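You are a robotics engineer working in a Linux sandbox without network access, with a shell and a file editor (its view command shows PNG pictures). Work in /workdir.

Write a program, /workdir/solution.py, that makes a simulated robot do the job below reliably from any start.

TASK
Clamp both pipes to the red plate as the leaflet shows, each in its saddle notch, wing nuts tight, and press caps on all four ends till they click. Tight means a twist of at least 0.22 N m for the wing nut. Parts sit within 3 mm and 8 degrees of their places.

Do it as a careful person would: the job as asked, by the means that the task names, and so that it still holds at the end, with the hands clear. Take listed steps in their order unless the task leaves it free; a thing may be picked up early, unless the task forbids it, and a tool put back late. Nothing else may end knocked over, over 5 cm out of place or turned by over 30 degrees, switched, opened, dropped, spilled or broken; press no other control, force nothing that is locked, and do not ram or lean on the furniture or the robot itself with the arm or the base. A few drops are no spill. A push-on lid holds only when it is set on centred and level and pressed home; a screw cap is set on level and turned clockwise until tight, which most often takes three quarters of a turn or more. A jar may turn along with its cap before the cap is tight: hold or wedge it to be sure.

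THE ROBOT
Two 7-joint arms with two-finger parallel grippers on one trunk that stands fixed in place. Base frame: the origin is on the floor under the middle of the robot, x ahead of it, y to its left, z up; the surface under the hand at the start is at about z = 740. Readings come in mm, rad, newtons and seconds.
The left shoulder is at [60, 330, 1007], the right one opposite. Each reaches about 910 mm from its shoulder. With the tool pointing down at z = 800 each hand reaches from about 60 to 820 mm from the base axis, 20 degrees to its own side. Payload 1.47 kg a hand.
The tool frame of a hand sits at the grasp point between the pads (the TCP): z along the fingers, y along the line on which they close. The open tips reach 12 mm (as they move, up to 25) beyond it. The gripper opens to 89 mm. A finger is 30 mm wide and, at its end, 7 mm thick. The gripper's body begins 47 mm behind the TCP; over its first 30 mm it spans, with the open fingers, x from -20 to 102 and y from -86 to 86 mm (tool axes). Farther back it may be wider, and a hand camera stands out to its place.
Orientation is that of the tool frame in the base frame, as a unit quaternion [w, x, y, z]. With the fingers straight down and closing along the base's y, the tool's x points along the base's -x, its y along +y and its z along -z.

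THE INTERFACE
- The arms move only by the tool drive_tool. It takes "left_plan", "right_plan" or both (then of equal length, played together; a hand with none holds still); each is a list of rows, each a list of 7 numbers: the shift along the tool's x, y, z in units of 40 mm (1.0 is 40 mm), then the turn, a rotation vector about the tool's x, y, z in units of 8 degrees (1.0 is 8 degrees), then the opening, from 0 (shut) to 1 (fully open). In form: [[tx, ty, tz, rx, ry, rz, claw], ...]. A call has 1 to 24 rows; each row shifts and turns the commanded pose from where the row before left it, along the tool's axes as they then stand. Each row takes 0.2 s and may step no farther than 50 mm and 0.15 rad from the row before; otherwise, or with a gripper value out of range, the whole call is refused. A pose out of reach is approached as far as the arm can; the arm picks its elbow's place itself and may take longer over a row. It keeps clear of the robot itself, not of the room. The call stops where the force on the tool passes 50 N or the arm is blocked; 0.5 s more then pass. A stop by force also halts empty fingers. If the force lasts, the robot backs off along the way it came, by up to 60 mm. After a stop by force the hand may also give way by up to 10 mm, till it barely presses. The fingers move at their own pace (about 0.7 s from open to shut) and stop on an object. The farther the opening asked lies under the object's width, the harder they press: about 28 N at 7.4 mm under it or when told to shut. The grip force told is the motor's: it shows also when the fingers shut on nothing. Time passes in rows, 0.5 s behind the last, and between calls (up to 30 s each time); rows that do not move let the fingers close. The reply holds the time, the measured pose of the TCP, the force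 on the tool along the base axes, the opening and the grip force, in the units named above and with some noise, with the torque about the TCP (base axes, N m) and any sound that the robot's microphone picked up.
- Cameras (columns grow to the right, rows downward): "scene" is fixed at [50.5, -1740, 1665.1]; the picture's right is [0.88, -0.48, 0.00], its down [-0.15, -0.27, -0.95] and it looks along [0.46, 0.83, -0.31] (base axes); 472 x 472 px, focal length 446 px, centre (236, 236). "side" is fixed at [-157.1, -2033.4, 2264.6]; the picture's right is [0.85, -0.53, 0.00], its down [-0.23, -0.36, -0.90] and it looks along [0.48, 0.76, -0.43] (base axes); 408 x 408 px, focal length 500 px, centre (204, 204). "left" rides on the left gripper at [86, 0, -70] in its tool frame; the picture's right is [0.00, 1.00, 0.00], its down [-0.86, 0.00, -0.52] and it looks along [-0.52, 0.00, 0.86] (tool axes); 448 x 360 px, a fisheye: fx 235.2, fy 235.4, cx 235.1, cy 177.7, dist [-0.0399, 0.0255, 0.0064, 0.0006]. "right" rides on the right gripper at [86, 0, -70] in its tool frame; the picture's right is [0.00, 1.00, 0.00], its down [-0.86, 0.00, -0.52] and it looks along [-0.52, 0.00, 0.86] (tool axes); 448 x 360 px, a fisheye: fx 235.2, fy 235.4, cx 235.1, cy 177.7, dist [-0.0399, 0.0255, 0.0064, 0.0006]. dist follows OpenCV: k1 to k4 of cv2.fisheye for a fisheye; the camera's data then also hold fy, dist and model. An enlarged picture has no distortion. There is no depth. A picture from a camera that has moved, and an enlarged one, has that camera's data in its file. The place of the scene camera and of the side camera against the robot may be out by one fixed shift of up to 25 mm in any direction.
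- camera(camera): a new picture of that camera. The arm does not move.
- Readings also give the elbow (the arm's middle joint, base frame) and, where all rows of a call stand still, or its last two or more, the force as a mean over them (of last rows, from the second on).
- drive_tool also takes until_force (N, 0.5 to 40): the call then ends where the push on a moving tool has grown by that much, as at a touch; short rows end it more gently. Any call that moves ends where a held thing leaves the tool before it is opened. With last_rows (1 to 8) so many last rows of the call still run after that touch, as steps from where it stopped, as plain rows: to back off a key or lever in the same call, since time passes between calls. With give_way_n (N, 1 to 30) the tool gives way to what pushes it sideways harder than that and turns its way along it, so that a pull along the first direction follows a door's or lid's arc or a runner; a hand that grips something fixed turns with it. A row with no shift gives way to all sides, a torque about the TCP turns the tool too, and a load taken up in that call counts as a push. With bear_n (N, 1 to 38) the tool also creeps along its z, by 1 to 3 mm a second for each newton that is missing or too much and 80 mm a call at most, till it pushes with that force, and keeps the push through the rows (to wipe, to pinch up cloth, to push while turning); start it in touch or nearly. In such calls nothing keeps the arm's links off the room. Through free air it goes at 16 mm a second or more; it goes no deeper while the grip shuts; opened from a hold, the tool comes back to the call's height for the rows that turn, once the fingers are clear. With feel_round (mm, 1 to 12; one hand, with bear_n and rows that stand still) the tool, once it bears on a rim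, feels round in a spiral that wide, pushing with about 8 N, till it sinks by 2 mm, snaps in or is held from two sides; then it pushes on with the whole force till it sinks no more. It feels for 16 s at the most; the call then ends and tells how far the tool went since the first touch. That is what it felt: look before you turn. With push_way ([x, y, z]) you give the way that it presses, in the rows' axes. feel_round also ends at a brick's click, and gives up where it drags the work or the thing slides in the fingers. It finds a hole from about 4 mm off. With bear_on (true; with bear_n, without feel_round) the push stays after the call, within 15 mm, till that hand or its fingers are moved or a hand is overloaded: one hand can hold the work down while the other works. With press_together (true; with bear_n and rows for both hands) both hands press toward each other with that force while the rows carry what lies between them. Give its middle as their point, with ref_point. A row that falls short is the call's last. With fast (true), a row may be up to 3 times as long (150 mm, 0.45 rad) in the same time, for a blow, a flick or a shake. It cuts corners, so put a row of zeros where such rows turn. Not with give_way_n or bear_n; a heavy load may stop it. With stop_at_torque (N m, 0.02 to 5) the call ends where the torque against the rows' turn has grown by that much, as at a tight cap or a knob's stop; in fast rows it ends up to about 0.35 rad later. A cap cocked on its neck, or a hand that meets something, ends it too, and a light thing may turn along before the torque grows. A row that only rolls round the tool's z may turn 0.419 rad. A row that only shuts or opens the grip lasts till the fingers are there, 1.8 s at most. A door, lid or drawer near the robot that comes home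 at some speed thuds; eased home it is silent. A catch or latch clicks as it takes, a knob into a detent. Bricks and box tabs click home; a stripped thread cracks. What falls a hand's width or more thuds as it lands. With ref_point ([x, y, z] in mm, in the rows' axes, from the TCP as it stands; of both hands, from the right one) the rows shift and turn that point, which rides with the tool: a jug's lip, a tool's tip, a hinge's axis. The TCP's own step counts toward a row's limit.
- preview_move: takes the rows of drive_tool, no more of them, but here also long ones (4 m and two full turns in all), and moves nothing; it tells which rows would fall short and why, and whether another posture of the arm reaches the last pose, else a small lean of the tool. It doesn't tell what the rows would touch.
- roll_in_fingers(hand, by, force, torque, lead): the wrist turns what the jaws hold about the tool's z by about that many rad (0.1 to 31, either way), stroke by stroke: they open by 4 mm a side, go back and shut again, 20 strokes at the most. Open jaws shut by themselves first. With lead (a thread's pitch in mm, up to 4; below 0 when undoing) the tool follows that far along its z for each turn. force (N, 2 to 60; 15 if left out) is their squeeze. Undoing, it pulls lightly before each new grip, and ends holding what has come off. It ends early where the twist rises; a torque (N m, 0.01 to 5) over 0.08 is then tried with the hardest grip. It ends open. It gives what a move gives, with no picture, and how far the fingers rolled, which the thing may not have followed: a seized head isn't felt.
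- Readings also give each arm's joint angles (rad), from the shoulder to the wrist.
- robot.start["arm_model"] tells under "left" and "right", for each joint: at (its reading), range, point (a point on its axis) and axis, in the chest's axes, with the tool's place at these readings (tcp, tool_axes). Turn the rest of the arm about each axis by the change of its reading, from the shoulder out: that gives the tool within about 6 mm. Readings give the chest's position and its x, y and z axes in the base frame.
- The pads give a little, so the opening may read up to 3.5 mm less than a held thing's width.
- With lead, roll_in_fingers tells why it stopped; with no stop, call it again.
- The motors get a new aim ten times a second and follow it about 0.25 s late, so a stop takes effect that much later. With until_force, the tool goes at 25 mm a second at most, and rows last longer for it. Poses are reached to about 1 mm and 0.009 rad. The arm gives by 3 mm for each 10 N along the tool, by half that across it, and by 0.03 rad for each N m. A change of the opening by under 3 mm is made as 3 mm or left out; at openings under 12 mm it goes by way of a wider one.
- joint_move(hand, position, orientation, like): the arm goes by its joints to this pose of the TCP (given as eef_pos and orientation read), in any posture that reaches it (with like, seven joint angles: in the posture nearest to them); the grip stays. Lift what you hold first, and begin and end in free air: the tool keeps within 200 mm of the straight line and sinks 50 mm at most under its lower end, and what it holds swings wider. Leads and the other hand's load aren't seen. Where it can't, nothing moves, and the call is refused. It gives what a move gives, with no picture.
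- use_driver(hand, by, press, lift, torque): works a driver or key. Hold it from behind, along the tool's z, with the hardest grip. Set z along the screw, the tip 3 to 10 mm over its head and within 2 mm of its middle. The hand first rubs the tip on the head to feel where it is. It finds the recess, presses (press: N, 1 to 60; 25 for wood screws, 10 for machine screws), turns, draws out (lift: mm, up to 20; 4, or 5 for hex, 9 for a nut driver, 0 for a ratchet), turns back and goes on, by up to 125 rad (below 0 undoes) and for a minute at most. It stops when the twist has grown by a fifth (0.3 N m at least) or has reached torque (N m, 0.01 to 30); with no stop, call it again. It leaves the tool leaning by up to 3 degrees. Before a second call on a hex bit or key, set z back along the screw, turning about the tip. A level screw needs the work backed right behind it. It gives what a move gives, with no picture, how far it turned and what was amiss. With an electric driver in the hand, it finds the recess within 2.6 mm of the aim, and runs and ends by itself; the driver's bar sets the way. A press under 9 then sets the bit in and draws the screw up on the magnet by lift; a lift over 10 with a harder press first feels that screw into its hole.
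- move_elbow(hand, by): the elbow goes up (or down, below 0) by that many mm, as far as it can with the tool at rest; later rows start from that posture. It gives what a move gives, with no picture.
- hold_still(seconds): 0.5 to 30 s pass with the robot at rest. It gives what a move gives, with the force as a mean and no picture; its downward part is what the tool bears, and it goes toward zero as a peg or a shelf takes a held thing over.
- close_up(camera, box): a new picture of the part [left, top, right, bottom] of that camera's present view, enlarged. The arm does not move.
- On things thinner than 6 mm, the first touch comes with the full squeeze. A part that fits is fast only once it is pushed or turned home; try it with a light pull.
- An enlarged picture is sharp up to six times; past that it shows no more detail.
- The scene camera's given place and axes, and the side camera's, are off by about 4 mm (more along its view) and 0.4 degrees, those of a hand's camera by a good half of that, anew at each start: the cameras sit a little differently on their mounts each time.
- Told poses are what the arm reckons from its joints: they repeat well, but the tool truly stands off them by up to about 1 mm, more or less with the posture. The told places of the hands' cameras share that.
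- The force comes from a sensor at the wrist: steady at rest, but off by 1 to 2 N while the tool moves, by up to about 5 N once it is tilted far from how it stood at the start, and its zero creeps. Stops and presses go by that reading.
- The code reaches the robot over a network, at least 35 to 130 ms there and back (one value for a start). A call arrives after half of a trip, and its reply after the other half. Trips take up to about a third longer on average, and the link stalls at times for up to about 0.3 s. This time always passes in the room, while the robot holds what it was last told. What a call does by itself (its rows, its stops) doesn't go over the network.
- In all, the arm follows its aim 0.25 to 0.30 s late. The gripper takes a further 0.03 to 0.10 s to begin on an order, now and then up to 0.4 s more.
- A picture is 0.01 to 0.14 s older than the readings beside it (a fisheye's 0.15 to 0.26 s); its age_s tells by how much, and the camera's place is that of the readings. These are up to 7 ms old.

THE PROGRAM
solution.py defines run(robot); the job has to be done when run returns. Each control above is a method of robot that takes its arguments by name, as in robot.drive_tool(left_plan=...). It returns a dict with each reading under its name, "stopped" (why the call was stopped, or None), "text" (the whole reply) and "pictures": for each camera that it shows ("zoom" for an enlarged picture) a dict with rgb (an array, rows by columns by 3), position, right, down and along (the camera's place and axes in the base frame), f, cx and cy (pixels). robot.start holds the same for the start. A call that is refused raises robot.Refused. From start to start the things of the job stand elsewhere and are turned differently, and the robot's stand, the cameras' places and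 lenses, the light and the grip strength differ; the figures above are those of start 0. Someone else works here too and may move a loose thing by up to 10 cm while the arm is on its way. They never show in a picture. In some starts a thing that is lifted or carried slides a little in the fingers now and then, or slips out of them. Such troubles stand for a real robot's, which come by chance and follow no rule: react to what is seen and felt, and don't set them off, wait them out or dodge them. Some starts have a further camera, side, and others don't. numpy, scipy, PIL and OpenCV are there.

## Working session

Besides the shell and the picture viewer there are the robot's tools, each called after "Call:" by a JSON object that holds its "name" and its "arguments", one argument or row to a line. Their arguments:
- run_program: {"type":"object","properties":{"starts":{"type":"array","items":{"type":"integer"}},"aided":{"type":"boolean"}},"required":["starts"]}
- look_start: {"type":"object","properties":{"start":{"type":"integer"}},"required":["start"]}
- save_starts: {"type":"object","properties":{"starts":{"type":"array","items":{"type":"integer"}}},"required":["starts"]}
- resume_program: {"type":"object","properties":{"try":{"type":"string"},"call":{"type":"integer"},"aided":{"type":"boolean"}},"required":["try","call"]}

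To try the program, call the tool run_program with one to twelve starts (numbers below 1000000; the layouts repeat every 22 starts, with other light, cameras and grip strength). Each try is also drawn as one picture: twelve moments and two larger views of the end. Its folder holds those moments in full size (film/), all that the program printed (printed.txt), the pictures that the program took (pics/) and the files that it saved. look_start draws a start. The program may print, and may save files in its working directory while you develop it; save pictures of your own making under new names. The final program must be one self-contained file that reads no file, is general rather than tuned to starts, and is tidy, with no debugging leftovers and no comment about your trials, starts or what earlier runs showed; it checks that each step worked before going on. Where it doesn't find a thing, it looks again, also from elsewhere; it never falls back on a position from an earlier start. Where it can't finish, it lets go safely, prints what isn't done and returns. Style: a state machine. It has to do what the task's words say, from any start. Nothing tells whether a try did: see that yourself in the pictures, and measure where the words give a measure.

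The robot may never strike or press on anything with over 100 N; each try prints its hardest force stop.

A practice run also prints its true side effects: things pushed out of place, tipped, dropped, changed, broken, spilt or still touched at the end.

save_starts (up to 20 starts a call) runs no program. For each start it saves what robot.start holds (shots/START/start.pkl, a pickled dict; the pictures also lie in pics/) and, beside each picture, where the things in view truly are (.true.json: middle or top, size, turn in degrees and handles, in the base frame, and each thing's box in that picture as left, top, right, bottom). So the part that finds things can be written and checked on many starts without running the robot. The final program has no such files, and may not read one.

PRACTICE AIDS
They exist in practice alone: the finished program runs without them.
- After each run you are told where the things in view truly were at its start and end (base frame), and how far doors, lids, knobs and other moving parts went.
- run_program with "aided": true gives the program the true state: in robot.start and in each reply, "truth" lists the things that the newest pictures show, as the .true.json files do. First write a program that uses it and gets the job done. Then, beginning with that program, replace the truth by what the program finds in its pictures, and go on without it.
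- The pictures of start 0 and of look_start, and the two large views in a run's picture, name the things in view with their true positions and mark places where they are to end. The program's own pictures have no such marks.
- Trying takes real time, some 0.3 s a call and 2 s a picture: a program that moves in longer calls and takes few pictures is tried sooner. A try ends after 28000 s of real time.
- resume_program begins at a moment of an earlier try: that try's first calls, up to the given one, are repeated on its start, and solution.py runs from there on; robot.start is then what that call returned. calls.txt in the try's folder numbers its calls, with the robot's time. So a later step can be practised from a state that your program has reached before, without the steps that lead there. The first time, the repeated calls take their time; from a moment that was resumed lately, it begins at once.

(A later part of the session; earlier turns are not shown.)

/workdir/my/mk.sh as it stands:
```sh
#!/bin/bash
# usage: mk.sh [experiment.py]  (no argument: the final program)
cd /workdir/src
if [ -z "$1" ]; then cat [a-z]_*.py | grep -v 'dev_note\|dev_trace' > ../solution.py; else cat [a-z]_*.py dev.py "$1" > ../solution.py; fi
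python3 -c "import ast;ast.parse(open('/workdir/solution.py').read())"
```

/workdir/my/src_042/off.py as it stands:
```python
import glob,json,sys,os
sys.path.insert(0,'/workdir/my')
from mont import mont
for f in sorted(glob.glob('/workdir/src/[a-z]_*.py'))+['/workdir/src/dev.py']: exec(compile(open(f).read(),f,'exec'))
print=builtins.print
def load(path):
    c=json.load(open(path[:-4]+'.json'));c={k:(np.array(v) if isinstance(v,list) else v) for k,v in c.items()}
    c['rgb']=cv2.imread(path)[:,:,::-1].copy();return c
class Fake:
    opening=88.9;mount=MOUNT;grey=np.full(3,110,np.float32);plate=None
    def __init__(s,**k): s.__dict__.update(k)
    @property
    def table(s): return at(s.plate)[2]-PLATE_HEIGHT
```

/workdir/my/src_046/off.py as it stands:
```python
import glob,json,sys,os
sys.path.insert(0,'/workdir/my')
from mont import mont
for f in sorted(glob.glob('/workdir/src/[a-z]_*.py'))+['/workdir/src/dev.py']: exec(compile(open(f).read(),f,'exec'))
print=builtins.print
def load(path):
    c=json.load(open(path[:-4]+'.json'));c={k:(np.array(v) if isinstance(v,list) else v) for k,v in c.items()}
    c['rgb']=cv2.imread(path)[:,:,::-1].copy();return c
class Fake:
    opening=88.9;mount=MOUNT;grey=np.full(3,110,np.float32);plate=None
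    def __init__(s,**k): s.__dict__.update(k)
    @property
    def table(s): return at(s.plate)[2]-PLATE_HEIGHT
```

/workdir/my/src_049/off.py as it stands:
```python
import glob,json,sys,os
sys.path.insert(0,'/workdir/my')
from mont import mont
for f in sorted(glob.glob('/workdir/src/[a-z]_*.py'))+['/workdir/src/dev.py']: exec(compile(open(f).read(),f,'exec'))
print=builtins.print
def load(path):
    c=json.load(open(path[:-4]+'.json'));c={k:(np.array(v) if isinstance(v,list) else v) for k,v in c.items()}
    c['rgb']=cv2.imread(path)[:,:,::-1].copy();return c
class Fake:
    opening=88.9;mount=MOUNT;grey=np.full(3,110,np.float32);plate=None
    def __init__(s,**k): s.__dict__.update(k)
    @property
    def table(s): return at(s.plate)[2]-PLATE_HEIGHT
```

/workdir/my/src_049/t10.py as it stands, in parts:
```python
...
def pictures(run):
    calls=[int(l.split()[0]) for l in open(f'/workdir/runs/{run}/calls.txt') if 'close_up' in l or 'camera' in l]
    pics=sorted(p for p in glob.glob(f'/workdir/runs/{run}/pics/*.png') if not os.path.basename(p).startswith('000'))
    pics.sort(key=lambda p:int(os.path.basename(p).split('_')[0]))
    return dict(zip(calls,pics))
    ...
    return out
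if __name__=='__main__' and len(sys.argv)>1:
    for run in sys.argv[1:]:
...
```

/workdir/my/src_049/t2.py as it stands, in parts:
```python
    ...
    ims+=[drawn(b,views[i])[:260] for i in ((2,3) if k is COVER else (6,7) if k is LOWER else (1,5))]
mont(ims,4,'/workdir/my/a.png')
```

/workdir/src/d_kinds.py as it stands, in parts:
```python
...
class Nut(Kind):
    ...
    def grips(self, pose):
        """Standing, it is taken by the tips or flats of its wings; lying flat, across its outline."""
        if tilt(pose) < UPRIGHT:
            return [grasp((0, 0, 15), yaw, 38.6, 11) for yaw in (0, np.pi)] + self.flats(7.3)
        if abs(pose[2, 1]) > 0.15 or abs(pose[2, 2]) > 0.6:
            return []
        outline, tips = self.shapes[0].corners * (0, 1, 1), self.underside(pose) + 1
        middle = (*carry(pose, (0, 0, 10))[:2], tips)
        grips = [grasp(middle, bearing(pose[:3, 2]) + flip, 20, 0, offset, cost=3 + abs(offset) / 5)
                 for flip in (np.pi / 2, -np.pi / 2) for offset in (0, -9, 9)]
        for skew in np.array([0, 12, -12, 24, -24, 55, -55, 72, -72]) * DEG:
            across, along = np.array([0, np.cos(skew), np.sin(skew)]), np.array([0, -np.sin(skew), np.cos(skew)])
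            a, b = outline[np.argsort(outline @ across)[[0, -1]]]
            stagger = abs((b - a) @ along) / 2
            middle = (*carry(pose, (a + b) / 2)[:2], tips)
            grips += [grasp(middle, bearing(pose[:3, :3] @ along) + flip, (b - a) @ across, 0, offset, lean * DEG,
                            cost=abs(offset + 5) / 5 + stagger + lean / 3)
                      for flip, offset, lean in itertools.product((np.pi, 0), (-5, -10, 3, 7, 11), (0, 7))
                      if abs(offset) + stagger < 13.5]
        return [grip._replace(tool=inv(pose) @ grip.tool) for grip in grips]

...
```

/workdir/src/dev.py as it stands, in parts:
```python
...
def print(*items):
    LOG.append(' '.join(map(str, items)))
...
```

```bash
cd /workdir/src; grep -n "^def nut_shape" -A12 a_head.py; grep -h "take wing nut" -A8 ../runs/0[345]*/log.txt | grep -A8 "\[('.', 4, " | grep "take\|again\|held\|start_nut:" | cut -c1-130 | head -70
```

```text
190:def nut_shape():
191-    wing = [(6.8, 11.2), (7.45, 2.8), (10.9, 3.4), (17.8, 9.95), (19.3, 15.1), (17.9, 19.5), (14.2, 20), (10.7, 17.2)]
192-    wings = [np.array([(x, side * y, z) for x in (-2.2, 2.2) for y, z in wing]) for side in (1, -1)]
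193-    return Shape('yellow', [np.r_[ring(8.4), ring(7.3, 11.2)]] + wings)
194-
195-
196-def pipe_path(half_span, depth, bend):
197-    """Points (x, y, heading) on a pipe's centre line; its frame lies between the two hexagons."""
198-    half = [(-20.5, -half_span, 0.0)]
199-    half += [(depth - bend + bend * np.sin(a), bend - half_span - bend * np.cos(a), a)
200-             for a in np.linspace(0, np.pi / 2, 7)]
201-    return half + [(x, -y, np.pi - a) for x, y, a in half[::-1]]
202-
[306 t64] take wing nut [420. 165. 739.] tilt 0 [('l', 4, 14, 6.0)] > start_nut [510.  85. 815.] tilt 0
    again wing nut d [-0.65  0.48 -0.35] r [-0.    0.    0.38] 0.99 0.78
[423 t84] take wing nut [399.  -9. 739.] tilt 0 [('r', 4, 14, 6.0)] > start_nut [509. -85. 815.] tilt 0
    again wing nut d [ 0.05 -0.08  0.5 ] r [0.   0.   0.06] 0.97 0.76
[361 t72] take wing nut [403. -89. 739.] tilt 0 [('l', 4, 14, 6.0)] > start_nut [512. -14. 815.] tilt 0
    again wing nut d [-0.22  0.47  0.66] r [0.   0.   0.55] 0.91 0.60
    press ['head pan, tilt: [-0.037, 0.848]', 'stopped in row 2 (left hand): it sank and bears again, or is held from two sides; t
[438 t107] take wing nut [412.   9. 740.] tilt 0 [('r', 4, 14, 6.0)] > start_nut [510. -86. 815.] tilt 0
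    again wing nut d [-0.18 -0.37 -0.64] r [ 0.   -0.   -0.28] 1.00 0.99
start_nut: the right arm was stopped: stopped in row 10 (right hand): the held thing left the tool; the commanded pose is now the 
[458 t110] take wing nut [440. -16. 739.] tilt 0 [('r', 4, 14, 7.0)] > start_nut [510. -86. 815.] tilt 0
    again wing nut d [-0.06 -0.37  0.39] r [ 0.    0.   -0.03] 0.98 0.55
start_nut: the right arm was stopped: stopped in row 5 (right hand): the held thing left the tool; the commanded pose is now the m
[580 t164] take wing nut [401.   8. 739.] tilt 0 [('r', 4, 14, 6.0)] > start_nut [510. -86. 815.] tilt 0
    again wing nut d [ 0.03 -0.12  0.57] r [ 0.    0.   -0.06] 1.00 0.75
[376 t77] take wing nut [471.  63. 739.] tilt 0 [('r', 4, 14, 6.0)] > start_nut [559. -15. 815.] tilt 0
    again wing nut d [-0.06 -0.04 -0.3 ] r [ 0.    0.   -0.08] 0.98 0.75
    held wing nut d [0.39 0.02 0.34] r [-0. -0. -0.] 1.00
[381 t76] take wing nut [470.  68. 739.] tilt 0 [('r', 4, 14, 6.0)] > start_nut [560. -13. 816.] tilt 0
    again wing nut d [-0.34 -0.65 -0.16] r [ 0.    0.   -0.15] 0.95 0.77
[288 t60] take wing nut [421. 164. 739.] tilt 0 [('l', 4, 14, 6.0)] > start_nut [511.  85. 815.] tilt 0
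    again wing nut d [-0.54  0.48 -0.26] r [-0.    0.    0.47] 0.98 0.78
[287 t60] take wing nut [422. 165. 739.] tilt 0 [('l', 4, 14, 6.0)] > start_nut [511.  85. 815.] tilt 0
    again wing nut d [-0.48  0.43 -0.25] r [-0.    0.    0.38] 0.95 0.82
[362 t70] take wing nut [401. -41. 739.] tilt 0 [('l', 4, 14, 6.0)] > start_nut [510.  34. 815.] tilt 0
    again wing nut d [-0.02  0.1   0.12] r [-0.    0.    0.02] 0.90 0.75
[486 t90] take wing nut [401. -41. 739.] tilt 0 [('r', 4, 14, 6.0)] > start_nut [ 511. -136.  816.] tilt 0
    again wing nut d [ 0.01 -0.12  0.65] r [ 0.    0.   -0.02] 0.93 0.77
    held wing nut d [ 0.12 -0.01  0.1 ] r [ 0. -0. -0.] 1.00
    press ['head pan, tilt: [0.042, 0.958]', 'stopped in row 2 (right hand): it sank and bears again, or is held from two sides; t
[466 t135] take wing nut [411. -35. 738.] tilt 0 [('r', 4, 14, 6.0)] > start_nut [511. -85. 815.] tilt 0
    again wing nut d [ 0.05 -0.26  0.59] r [-0.    0.   -0.08] 1.00 0.68
    held wing nut d [-0.   -0.02 -0.01] r [ 0. -0.  0.] 1.00
[410 t105] take wing nut [451.  -9. 738.] tilt 0 [('l', 4, 14, 6.0)] > start_nut [560.  86. 815.] tilt 0
    again wing nut d [-0.14  0.27  0.3 ] r [-0.   0.   0.2] 0.87 0.61
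take: the fingers closed to 13 mm and do not hold the wing nut
[427 t108] take wing nut [452. -10. 739.] tilt 0 [('r', 4, 14, 6.0)] > start_nut [560.  86. 815.] tilt 0
    again wing nut d [-0.07 -0.32  0.53] r [ 0.    0.   -0.06] 1.00 0.56
start_nut: the right arm was stopped: stopped in row 7 (right hand): the held thing left the tool; the commanded pose is now the m
[555 t135] take wing nut [ 728. -173.  737.] tilt 0 [('r', 4, 14, 8.7)] > start_nut [558. -15. 813.] tilt 0
    again wing nut d [-0.1   0.22  0.13] r [ 0.    0.   -0.38] 0.93 0.67
[481 t128] take wing nut [488. 160. 740.] tilt 0 [('l', 4, 14, 6.0)] > start_nut [511.  86. 816.] tilt 0
    again wing nut d [-0.25  0.3  -0.21] r [-0.    0.    0.39] 0.85 0.77
    held wing nut d [0.39 0.11 0.35] r [-0.  0. -0.] 1.00
[568 t0] take wing nut [549.  67. 740.] tilt 1 [('l', 4, 14, 6.5)] > set_down [467. -21. 740.] tilt 1
    again wing nut d [-0.22  0.52 -0.73] r [ 0.   -0.    0.78] 0.50 0.55
[585 t3] take wing nut [456. -21. 740.] tilt 0 [('r', 38, 14, 0.0)] > start_nut [ 610. -135.  815.] tilt 0
    again wing nut d [-0.52 -0.09 -0.14] r [ 0.  -0.  -0.2] 1.00 0.88
    held wing nut d [0.02 0.05 0.02] r [ 0.  0. -0.] 1.00
[301 t60] take wing nut [420. 166. 739.] tilt 0 [('l', 4, 14, 6.0)] > start_nut [510.  86. 815.] tilt 0
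    again wing nut d [-0.01  0.14  0.79] r [-0.    0.    0.13] 0.98 0.80
[334 t67] take wing nut [401. -90. 740.] tilt 0 [('r', 4, 14, 6.0)] > start_nut [510. -15. 816.] tilt 0
    again wing nut d [ 0.13 -0.09  0.83] r [0.   0.   0.01] 0.97 0.78
    STOPPED 340 drive_tool stopped in row 5 (right hand): the held thing left the tool; the commanded pose is now the measured one
take: the right arm was stopped: stopped in row 5 (right hand): the held thing left the tool; the commanded pose is now the measur
[398 t108] take wing nut [420.  64. 739.] tilt 0 [('l', 4, 14, 6.0)] > start_nut [510. -16. 815.] tilt 0
    again wing nut d [-0.25  0.35  0.08] r [-0.    0.    0.38] 0.89 0.77
[296 t60] take wing nut [420. 164. 740.] tilt 0 [('l', 4, 14, 6.0)] > start_nut [510.  84. 815.] tilt 0
    again wing nut d [-0.85  0.39 -1.68] r [-0.    0.    0.68] 0.98 0.85
```

```bash
cd /workdir/src; sed -i 's/self.flats(7.3)/self.flats(6.3)/' d_kinds.py; cd ..; bash my/mk.sh; diff solution.py my/solution_049.py; cp solution.py my/solution_051.py; rm -rf my/src_051; cp -r src my/src_051
```

```text
1031c1031
<             return [grasp((0, 0, 15), yaw, 38.6, 11) for yaw in (0, np.pi)] + self.flats(6.3)
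---
>             return [grasp((0, 0, 15), yaw, 38.6, 11) for yaw in (0, np.pi)] + self.flats(7.3)
```

Call:
{"name": "run_program", "arguments": {
  "starts": [255,256,257,258,259,260,261,262,263,264,266,276]
}}

```text
start 255: the program ran to its end; ended at 1419 s after 911 calls; force stops 0; side effects: none; picture: runs/051_start255/film.png
truly, at the start (base frame, mm): 
truly, at the end (base frame, mm): clamp half middle [510.0, -135.0, 777.0], turned 90.0 degrees; clamp half middle [510.0, 35.0, 777.0], turned -90.0 degrees; short pipe middle [504.0, -50.0, 784.0], turned -90.0 degrees; long pipe middle [524.0, -50.0, 784.0], turned -90.0 degrees; clamp half middle [510.0, -135.0, 791.0], turned 90.0 degrees; clamp half middle [511.0, 35.0, 791.0], turned 90.0 degrees; cover plate middle [511.0, 35.0, 800.0], turned 90.0 degrees; cover plate middle [511.0, -135.0, 800.0], turned 90.0 degrees; wing nut middle [510.0, 35.0, 812.0], turned 117.0 degrees; wing nut middle [510.0, -135.0, 812.0], turned 171.0 degrees; pipe cap middle [420.0, 55.0, 784.0], turned -90.0 degrees; pipe cap middle [421.0, 15.0, 783.0], turned -90.0 degrees; pipe cap middle [420.0, -115.0, 783.0], turned -90.0 degrees; pipe cap middle [421.0, -155.0, 784.0], turned -90.0 degrees; parts board middle [406.0, -312.0, 748.0], turned -72.0 degrees; leaflet middle [867.0, -108.0, 873.0], turned -89.0 degrees
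start_cap: the cap does not go onto the pipe
start_cap: the cap does not go onto the pipe
start_cap: the cap does not go onto the pipe

start 256: the program ran to its end; ended at 1099 s after 737 calls; force stops 0; side effects: none; picture: runs/051_start256/film.png
truly, at the start (base frame, mm): 
truly, at the end (base frame, mm): clamp half middle [560.0, -84.0, 777.0], turned -90.0 degrees; clamp half middle [561.0, 86.0, 777.0], turned -90.0 degrees; short pipe middle [554.0, 0.0, 784.0], turned -90.0 degrees; long pipe middle [574.0, 0.0, 784.0], turned -90.0 degrees; clamp half middle [561.0, -85.0, 791.0], turned 90.0 degrees; clamp half middle [561.0, 85.0, 791.0], turned 90.0 degrees; cover plate middle [561.0, -84.0, 800.0], turned -90.0 degrees; cover plate middle [560.0, 85.0, 800.0], turned 90.0 degrees; wing nut middle [560.0, -85.0, 812.0], turned -175.0 degrees; wing nut middle [560.0, 85.0, 812.0], turned 127.0 degrees; pipe cap middle [471.0, 106.0, 784.0], turned -90.0 degrees; pipe cap middle [470.0, 66.0, 783.0], turned -90.0 degrees; pipe cap middle [470.0, -64.0, 783.0], turned -90.0 degrees; pipe cap middle [470.0, -104.0, 784.0], turned -90.0 degrees; parts board middle [481.0, -236.0, 748.0], turned -75.0 degrees; leaflet middle [890.0, -17.0, 873.0], turned -84.0 degrees

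start 257: the program ran to its end; ended at 1194 s after 770 calls; force stops 0; side effects: none; picture: runs/051_start257/film.png
truly, at the start (base frame, mm): 
truly, at the end (base frame, mm): clamp half middle [560.0, 34.0, 777.0], turned -90.0 degrees; clamp half middle [560.0, -136.0, 777.0], turned -91.0 degrees; short pipe middle [554.0, -50.0, 784.0], turned -90.0 degrees; long pipe middle [574.0, -50.0, 784.0], turned -90.0 degrees; clamp half middle [561.0, 35.0, 791.0], turned 90.0 degrees; clamp half middle [561.0, -136.0, 791.0], turned -90.0 degrees; cover plate middle [561.0, -135.0, 800.0], turned -90.0 degrees; cover plate middle [559.0, 34.0, 800.0], turned -90.0 degrees; wing nut middle [560.0, 35.0, 812.0], turned 50.0 degrees; wing nut middle [560.0, -135.0, 812.0], turned 121.0 degrees; pipe cap middle [470.0, 54.0, 784.0], turned -90.0 degrees; pipe cap middle [471.0, 15.0, 783.0], turned -90.0 degrees; pipe cap middle [470.0, -115.0, 783.0], turned -90.0 degrees; pipe cap middle [471.0, -156.0, 784.0], turned -90.0 degrees; parts board middle [447.0, -315.0, 748.0], turned -90.0 degrees; leaflet middle [843.0, -46.0, 873.0], turned -89.0 degrees

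start 258: the program ran to its end; ended at 1326 s after 884 calls; force stops 0; side effects: none; picture: runs/051_start258/film.png
truly, at the start (base frame, mm): 
truly, at the end (base frame, mm): clamp half middle [510.0, -65.0, 777.0], turned 90.0 degrees; clamp half middle [510.0, -235.0, 777.0], turned 90.0 degrees; short pipe middle [504.0, -150.0, 784.0], turned -90.0 degrees; long pipe middle [524.0, -150.0, 784.0], turned -90.0 degrees; clamp half middle [510.0, -235.0, 791.0], turned -90.0 degrees; clamp half middle [511.0, -65.0, 791.0], turned 90.0 degrees; cover plate middle [510.0, -65.0, 800.0], turned -90.0 degrees; cover plate middle [511.0, -235.0, 800.0], turned 90.0 degrees; wing nut middle [510.0, -65.0, 812.0], turned -174.0 degrees; wing nut middle [510.0, -235.0, 812.0], turned -101.0 degrees; pipe cap middle [420.0, -45.0, 784.0], turned -90.0 degrees; pipe cap middle [420.0, -85.0, 783.0], turned -90.0 degrees; pipe cap middle [421.0, -215.0, 783.0], turned -90.0 degrees; pipe cap middle [421.0, -255.0, 784.0], turned -90.0 degrees; parts board middle [435.0, -493.0, 748.0], turned -100.0 degrees; leaflet middle [852.0, -68.0, 873.0], turned -88.0 degrees
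lay_pipe: the right arm was stopped: stopped in row 7 (right hand): the held thing left the tool; the commanded pose is now the measured one
lay_pipe: the left arm was stopped: stopped in row 8 (right hand): the held thing left the tool; the commanded pose is now the measured one
lay_pipe: the left arm was stopped: stopped in row 11 (left hand): the held thing left the tool; the commanded pose is now the measured one
set_down: the right arm was stopped: stopped in row 11 (right hand): the held thing left the tool; the commanded pose is now the measured one

start 259: the program ran to its end; ended at 1202 s after 819 calls; force stops 0; side effects: none; picture: runs/051_start259/film.png
truly, at the start (base frame, mm): 
truly, at the end (base frame, mm): clamp half middle [560.0, -15.0, 777.0], turned -90.0 degrees; clamp half middle [561.0, -185.0, 777.0], turned -90.0 degrees; short pipe middle [554.0, -100.0, 784.0], turned -90.0 degrees; long pipe middle [574.0, -100.0, 784.0], turned -90.0 degrees; clamp half middle [561.0, -185.0, 791.0], turned -90.0 degrees; clamp half middle [561.0, -15.0, 791.0], turned -90.0 degrees; cover plate middle [560.0, -15.0, 800.0], turned -90.0 degrees; cover plate middle [561.0, -185.0, 800.0], turned 90.0 degrees; wing nut middle [560.0, -15.0, 812.0], turned -177.0 degrees; wing nut middle [560.0, -185.0, 812.0], turned 174.0 degrees; pipe cap middle [470.0, 5.0, 784.0], turned -90.0 degrees; pipe cap middle [470.0, -35.0, 783.0], turned -90.0 degrees; pipe cap middle [471.0, -165.0, 783.0], turned -90.0 degrees; pipe cap middle [471.0, -205.0, 784.0], turned -90.0 degrees; parts board middle [439.0, -404.0, 748.0], turned -87.0 degrees; leaflet middle [923.0, -139.0, 873.0], turned -87.0 degrees
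slip_on: the right arm was stopped: stopped in row 8 (right hand): the held thing left the tool; the commanded pose is now the measured one
take: the inner pipe no longer lies as it was seen

start 260: the program ran to its end; ended at 1111 s after 720 calls; force stops 0; side effects: none; picture: runs/051_start260/film.png
truly, at the start (base frame, mm): 
truly, at the end (base frame, mm): clamp half middle [510.0, -85.0, 777.0], turned -90.0 degrees; clamp half middle [510.0, 85.0, 777.0], turned 90.0 degrees; short pipe middle [504.0, 0.0, 784.0], turned -90.0 degrees; long pipe middle [524.0, 0.0, 784.0], turned -90.0 degrees; clamp half middle [511.0, -85.0, 791.0], turned 90.0 degrees; clamp half middle [511.0, 84.0, 791.0], turned 90.0 degrees; cover plate middle [510.0, 84.0, 800.0], turned 90.0 degrees; cover plate middle [511.0, -86.0, 800.0], turned 90.0 degrees; wing nut middle [510.0, 85.0, 812.0], turned 121.0 degrees; wing nut middle [510.0, -85.0, 812.0], turned -175.0 degrees; pipe cap middle [421.0, 105.0, 784.0], turned -90.0 degrees; pipe cap middle [421.0, 65.0, 783.0], turned -90.0 degrees; pipe cap middle [420.0, -65.0, 783.0], turned -90.0 degrees; pipe cap middle [420.0, -105.0, 784.0], turned -90.0 degrees; parts board middle [413.0, -302.0, 748.0], turned -82.0 degrees; leaflet middle [849.0, -41.0, 873.0], turned -90.0 degrees
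take: the lower saddle no longer lies as it was seen

start 261: the program ran to its end; ended at 1076 s after 717 calls; force stops 0; side effects: none; picture: runs/051_start261/film.png
truly, at the start (base frame, mm): 
truly, at the end (base frame, mm): clamp half middle [511.0, 85.0, 777.0], turned 90.0 degrees; clamp half middle [510.0, -85.0, 777.0], turned -90.0 degrees; short pipe middle [504.0, 0.0, 784.0], turned -90.0 degrees; long pipe middle [524.0, 0.0, 784.0], turned -90.0 degrees; clamp half middle [511.0, -85.0, 791.0], turned 90.0 degrees; clamp half middle [511.0, 85.0, 791.0], turned 90.0 degrees; cover plate middle [510.0, 85.0, 800.0], turned 90.0 degrees; cover plate middle [511.0, -85.0, 800.0], turned -90.0 degrees; wing nut middle [510.0, -85.0, 812.0], turned 2.0 degrees; wing nut middle [510.0, 85.0, 812.0], turned 126.0 degrees; pipe cap middle [420.0, 105.0, 784.0], turned -90.0 degrees; pipe cap middle [421.0, 65.0, 783.0], turned -90.0 degrees; pipe cap middle [420.0, -65.0, 783.0], turned -90.0 degrees; pipe cap middle [421.0, -105.0, 784.0], turned -90.0 degrees; parts board middle [363.0, -297.0, 748.0], turned -88.0 degrees; leaflet middle [807.0, -72.0, 873.0], turned -94.0 degrees

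start 262: the program ran to its end; ended at 1181 s after 778 calls; force stops 0; side effects: none; picture: runs/051_start262/film.png
truly, at the start (base frame, mm): 
truly, at the end (base frame, mm): clamp half middle [560.0, 35.0, 777.0], turned 90.0 degrees; clamp half middle [561.0, -135.0, 777.0], turned -90.0 degrees; short pipe middle [554.0, -50.0, 784.0], turned -90.0 degrees; long pipe middle [574.0, -50.0, 784.0], turned -90.0 degrees; clamp half middle [561.0, -135.0, 791.0], turned -90.0 degrees; clamp half middle [561.0, 35.0, 791.0], turned 90.0 degrees; cover plate middle [560.0, 35.0, 800.0], turned 90.0 degrees; cover plate middle [561.0, -135.0, 800.0], turned 90.0 degrees; wing nut middle [560.0, 35.0, 812.0], turned 120.0 degrees; wing nut middle [560.0, -135.0, 812.0], turned 179.0 degrees; pipe cap middle [470.0, 54.0, 784.0], turned -90.0 degrees; pipe cap middle [470.0, 15.0, 783.0], turned -90.0 degrees; pipe cap middle [470.0, -115.0, 783.0], turned -90.0 degrees; pipe cap middle [471.0, -156.0, 784.0], turned -90.0 degrees; parts board middle [472.0, -319.0, 748.0], turned -72.0 degrees; leaflet middle [915.0, -150.0, 873.0], turned -84.0 degrees
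lay_pipe: the left arm was stopped: stopped in row 8 (right hand): the held thing left the tool; the commanded pose is now the measured one
take: the right arm was stopped: stopped in row 5 (right hand): the held thing left the tool; the commanded pose is now the measured one

start 263: the program ran to its end; ended at 1085 s after 699 calls; force stops 0; side effects: none; picture: runs/051_start263/film.png
truly, at the start (base frame, mm): 
truly, at the end (base frame, mm): clamp half middle [610.0, 35.0, 777.0], turned 90.0 degrees; clamp half middle [609.0, -135.0, 777.0], turned -90.0 degrees; short pipe middle [604.0, -50.0, 784.0], turned -91.0 degrees; long pipe middle [624.0, -50.0, 784.0], turned -90.0 degrees; clamp half middle [611.0, -135.0, 791.0], turned 90.0 degrees; clamp half middle [611.0, 35.0, 791.0], turned 90.0 degrees; cover plate middle [611.0, 35.0, 800.0], turned 90.0 degrees; cover plate middle [611.0, -135.0, 800.0], turned 90.0 degrees; wing nut middle [610.0, 35.0, 812.0], turned 122.0 degrees; wing nut middle [610.0, -135.0, 812.0], turned 179.0 degrees; pipe cap middle [521.0, 55.0, 784.0], turned -90.0 degrees; pipe cap middle [521.0, 16.0, 783.0], turned -91.0 degrees; pipe cap middle [520.0, -114.0, 783.0], turned -91.0 degrees; pipe cap middle [521.0, -155.0, 784.0], turned -90.0 degrees; parts board middle [529.0, -348.0, 748.0], turned -77.0 degrees; leaflet middle [922.0, 16.0, 873.0], turned -82.0 degrees

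start 264: the program ran to its end; ended at 1148 s after 732 calls; force stops 0; side effects: none; picture: runs/051_start264/film.png
truly, at the start (base frame, mm): 
truly, at the end (base frame, mm): clamp half middle [561.0, -85.0, 777.0], turned 90.0 degrees; clamp half middle [561.0, 85.0, 777.0], turned 90.0 degrees; short pipe middle [554.0, 0.0, 784.0], turned -90.0 degrees; long pipe middle [574.0, 0.0, 784.0], turned -90.0 degrees; clamp half middle [560.0, -85.0, 791.0], turned 90.0 degrees; clamp half middle [560.0, 85.0, 791.0], turned 90.0 degrees; cover plate middle [561.0, 85.0, 800.0], turned 90.0 degrees; cover plate middle [560.0, -85.0, 800.0], turned 90.0 degrees; wing nut middle [560.0, -85.0, 812.0], turned -179.0 degrees; wing nut middle [560.0, 85.0, 812.0], turned 124.0 degrees; pipe cap middle [471.0, 105.0, 784.0], turned -90.0 degrees; pipe cap middle [471.0, 66.0, 783.0], turned -90.0 degrees; pipe cap middle [470.0, -64.0, 783.0], turned -90.0 degrees; pipe cap middle [471.0, -105.0, 784.0], turned -90.0 degrees; parts board middle [419.0, -297.0, 748.0], turned -94.0 degrees; leaflet middle [912.0, -14.0, 873.0], turned -87.0 degrees

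start 266: the program ran to its end; ended at 1124 s after 745 calls; force stops 0; side effects: none; picture: runs/051_start266/film.png
truly, at the start (base frame, mm): 
truly, at the end (base frame, mm): clamp half middle [511.0, -185.0, 777.0], turned 90.0 degrees; clamp half middle [510.0, -15.0, 777.0], turned 90.0 degrees; short pipe middle [504.0, -100.0, 784.0], turned -90.0 degrees; long pipe middle [524.0, -100.0, 784.0], turned -90.0 degrees; clamp half middle [511.0, -185.0, 791.0], turned -90.0 degrees; clamp half middle [510.0, -16.0, 791.0], turned 90.0 degrees; cover plate middle [510.0, -16.0, 800.0], turned 90.0 degrees; cover plate middle [511.0, -186.0, 800.0], turned -90.0 degrees; wing nut middle [510.0, -185.0, 812.0], turned -1.0 degrees; wing nut middle [510.0, -15.0, 812.0], turned 94.0 degrees; pipe cap middle [421.0, 5.0, 784.0], turned -90.0 degrees; pipe cap middle [421.0, -35.0, 783.0], turned -90.0 degrees; pipe cap middle [420.0, -165.0, 783.0], turned -90.0 degrees; pipe cap middle [421.0, -205.0, 784.0], turned -90.0 degrees; parts board middle [393.0, -343.0, 748.0], turned -107.0 degrees; leaflet middle [859.0, 6.0, 873.0], turned -84.0 degrees
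take: the wing nut no longer lies as it was seen

start 276: the program ran to its end; ended at 1093 s after 694 calls; force stops 0; side effects: none; picture: runs/051_start276/film.png
truly, at the start (base frame, mm): 
truly, at the end (base frame, mm): clamp half middle [511.0, -85.0, 777.0], turned 90.0 degrees; clamp half middle [510.0, 85.0, 777.0], turned 90.0 degrees; short pipe middle [504.0, 0.0, 784.0], turned -90.0 degrees; long pipe middle [524.0, 0.0, 784.0], turned -90.0 degrees; clamp half middle [511.0, -85.0, 791.0], turned 90.0 degrees; clamp half middle [510.0, 85.0, 791.0], turned 90.0 degrees; cover plate middle [510.0, 85.0, 800.0], turned 90.0 degrees; cover plate middle [510.0, -85.0, 800.0], turned -90.0 degrees; wing nut middle [510.0, 85.0, 812.0], turned -148.0 degrees; wing nut middle [510.0, -85.0, 812.0], turned -174.0 degrees; pipe cap middle [421.0, 105.0, 784.0], turned -90.0 degrees; pipe cap middle [421.0, 66.0, 783.0], turned -90.0 degrees; pipe cap middle [420.0, -64.0, 783.0], turned -90.0 degrees; pipe cap middle [420.0, -105.0, 784.0], turned -90.0 degrees; parts board middle [384.0, -282.0, 748.0], turned -79.0 degrees; leaflet middle [870.0, -24.0, 873.0], turned -86.0 degrees
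```

```bash
cd /workdir/src; cat > t15.py <<'E'
exec(open('t10.py').read().split("if __name__")[0])
run,a,b=sys.argv[1],int(sys.argv[2]),int(sys.argv[3]); n=int(sys.argv[4]) if len(sys.argv)>4 else 6; w=1500//n
P=pictures(run); ims=[]
for c in sorted(P):
    if a<=c<=b:
        j=json.load(open(P[c][:-4]+'.json'))
        im=cv2.resize(cv2.imread(P[c]),(w,w)); cv2.putText(im,f"{c} {np.round(j['position']).astype(int)}",(3,14),0,0.45,(0,255,255),1); ims.append(im)
while len(ims)%n: ims.append(ims[0]*0)
cv2.imwrite(sys.argv[5] if len(sys.argv)>5 else '/workdir/my/a.png',np.vstack([np.hstack(ims[k:k+n]) for k in range(0,len(ims),n)]))
print(len(ims))
E
grep -n joint_move ../runs/051_start255/calls.txt | cut -d: -f1 | tr '\n' ' '; python3 t15.py 051_start255 520 911 8
```

```text
1 2 27 67 101 120 182 204 229 422 565 612 650 695 732 775 909 72
```

View /workdir/my/a.png

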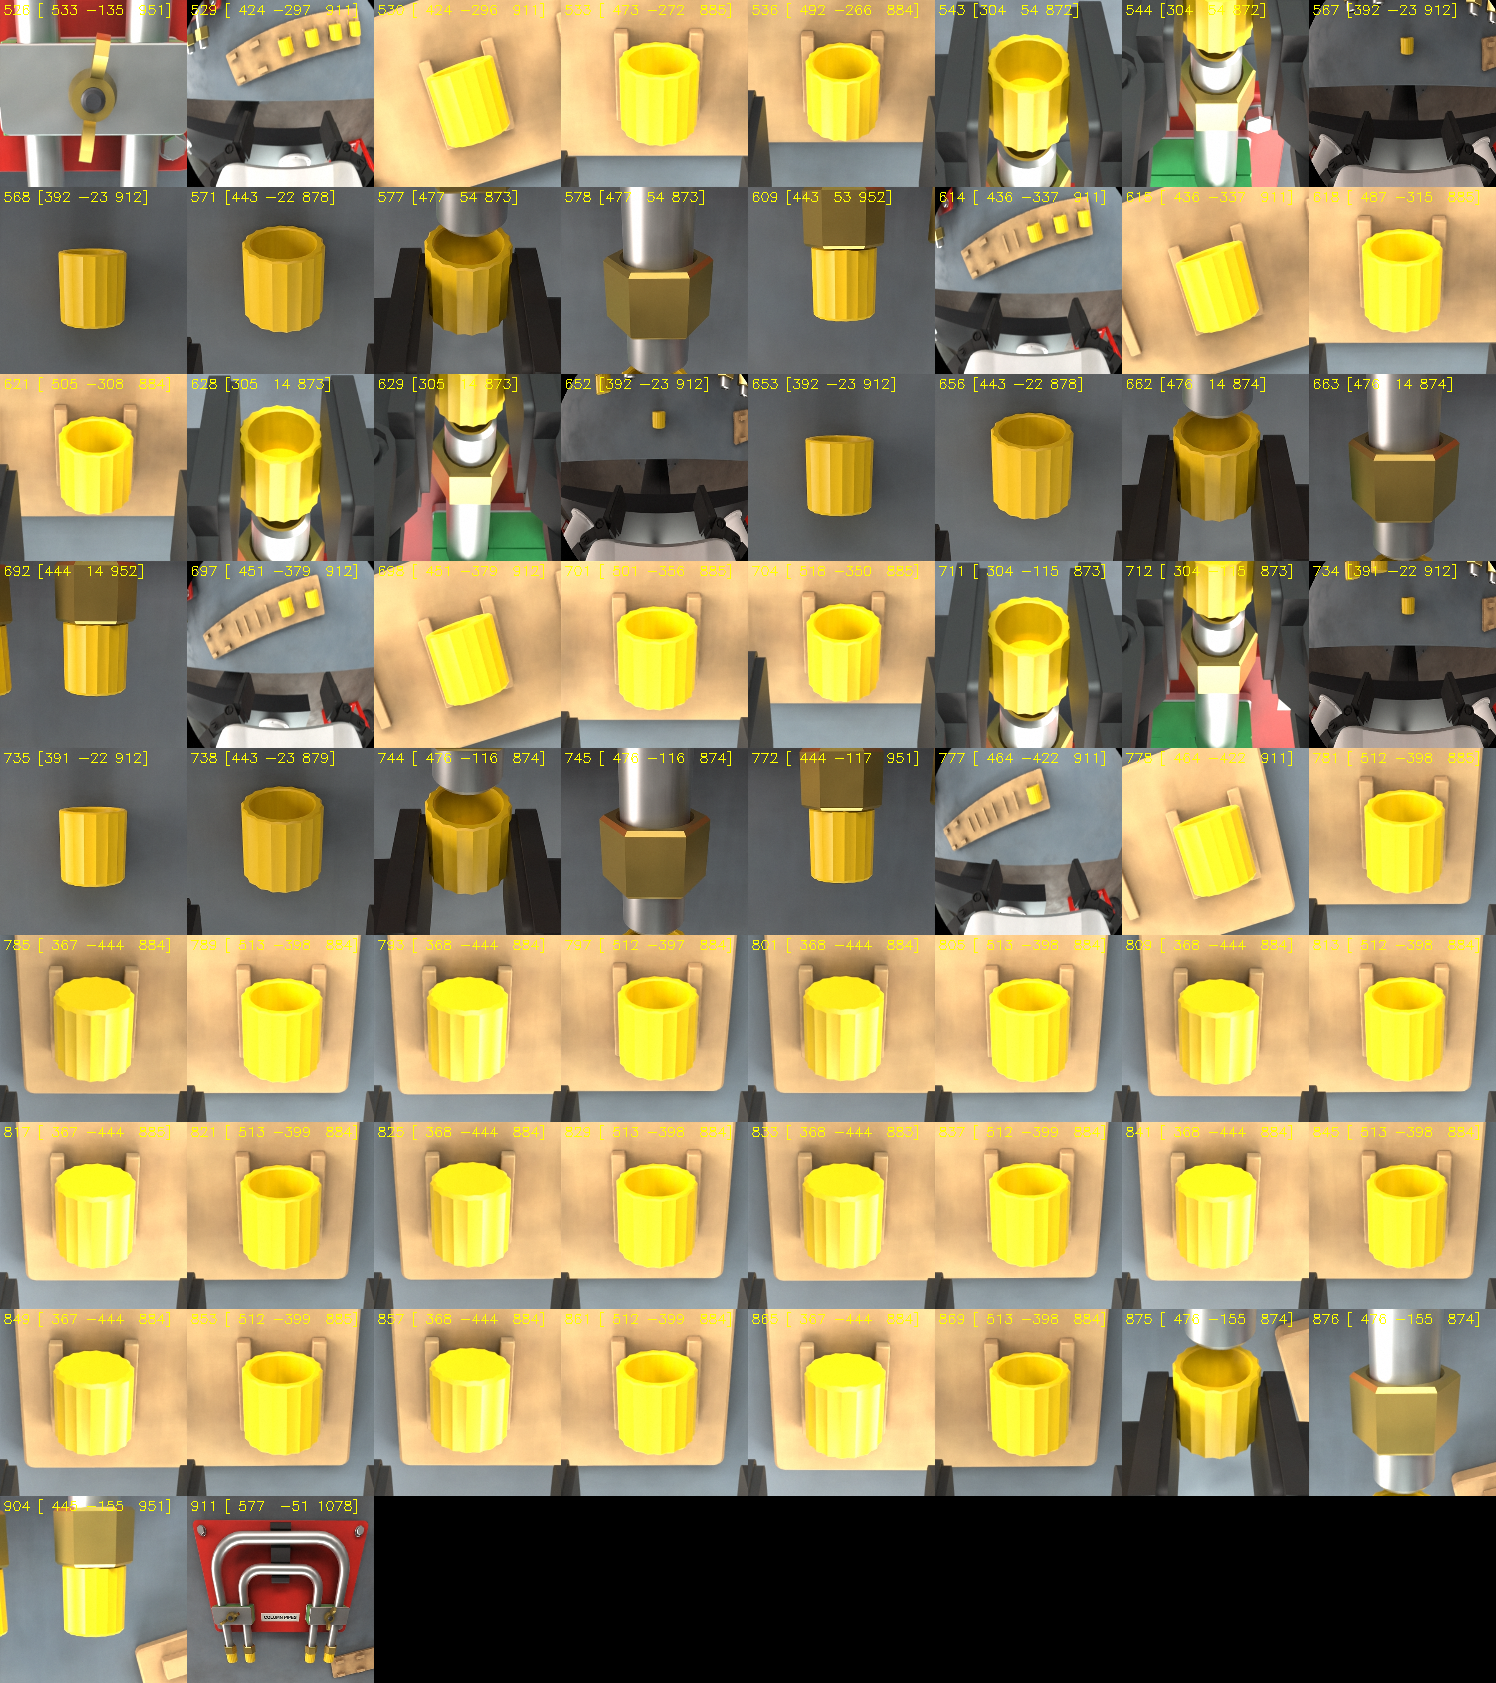

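```bash
cd /workdir; ls; ls src my; grep -n "right_way_round" -r src/*.py
```

```text
my
pics
runs
shots
solution.py
src
start0
my:
a.png
b.png
c.png
cal0.npy
cal1.py
cal2.py
cal3.npy
cal3.py
cal4.npy
cal4.py
col.py
e1.py
e2.py
e3.py
e31.py
e32.py
e33.py
e4.py
e5.py
ed.py
f.sh
fit.py
g1.py
g2.py
g3.py
g4.py
g5.py
geo.py
lay.png
lay.py
lib.py
mk.sh
mont.py
nuts.py
nuts2.py
r1.py
r2.py
r3.py
r4.py
r5.py
r6.py
solution_042.py
solution_049.py
solution_051.py
src_024
src_028
src_030
src_039
src_042
src_046
src_049
src_051
t.py
tl.py
tw.py

src:
a_head.py
b_vision.py
c_arm.py
d_kinds.py
dev.py
e_bench.py
f_plan.py
g_job.py
off.py
t.py
t10.py
t11.py
t12.py
t13.py
t14.py
t15.py
t2.py
t3.py
t4.py
t5.py
t6.py
t7.py
t8.py
t9.py
x1.py
x10.py
x11.py
x12.py
x13.py
x14.py
x15.py
x16.py
x2.py
x3.py
x4.py
x5.py
x6.py
x7.py
x8.py
x9.py
src/d_kinds.py:255:    def right_way_round(self, view, pose):
src/g_job.py:181:        wrong_way = kind is CAP and not CAP.right_way_round(view, pose)
```

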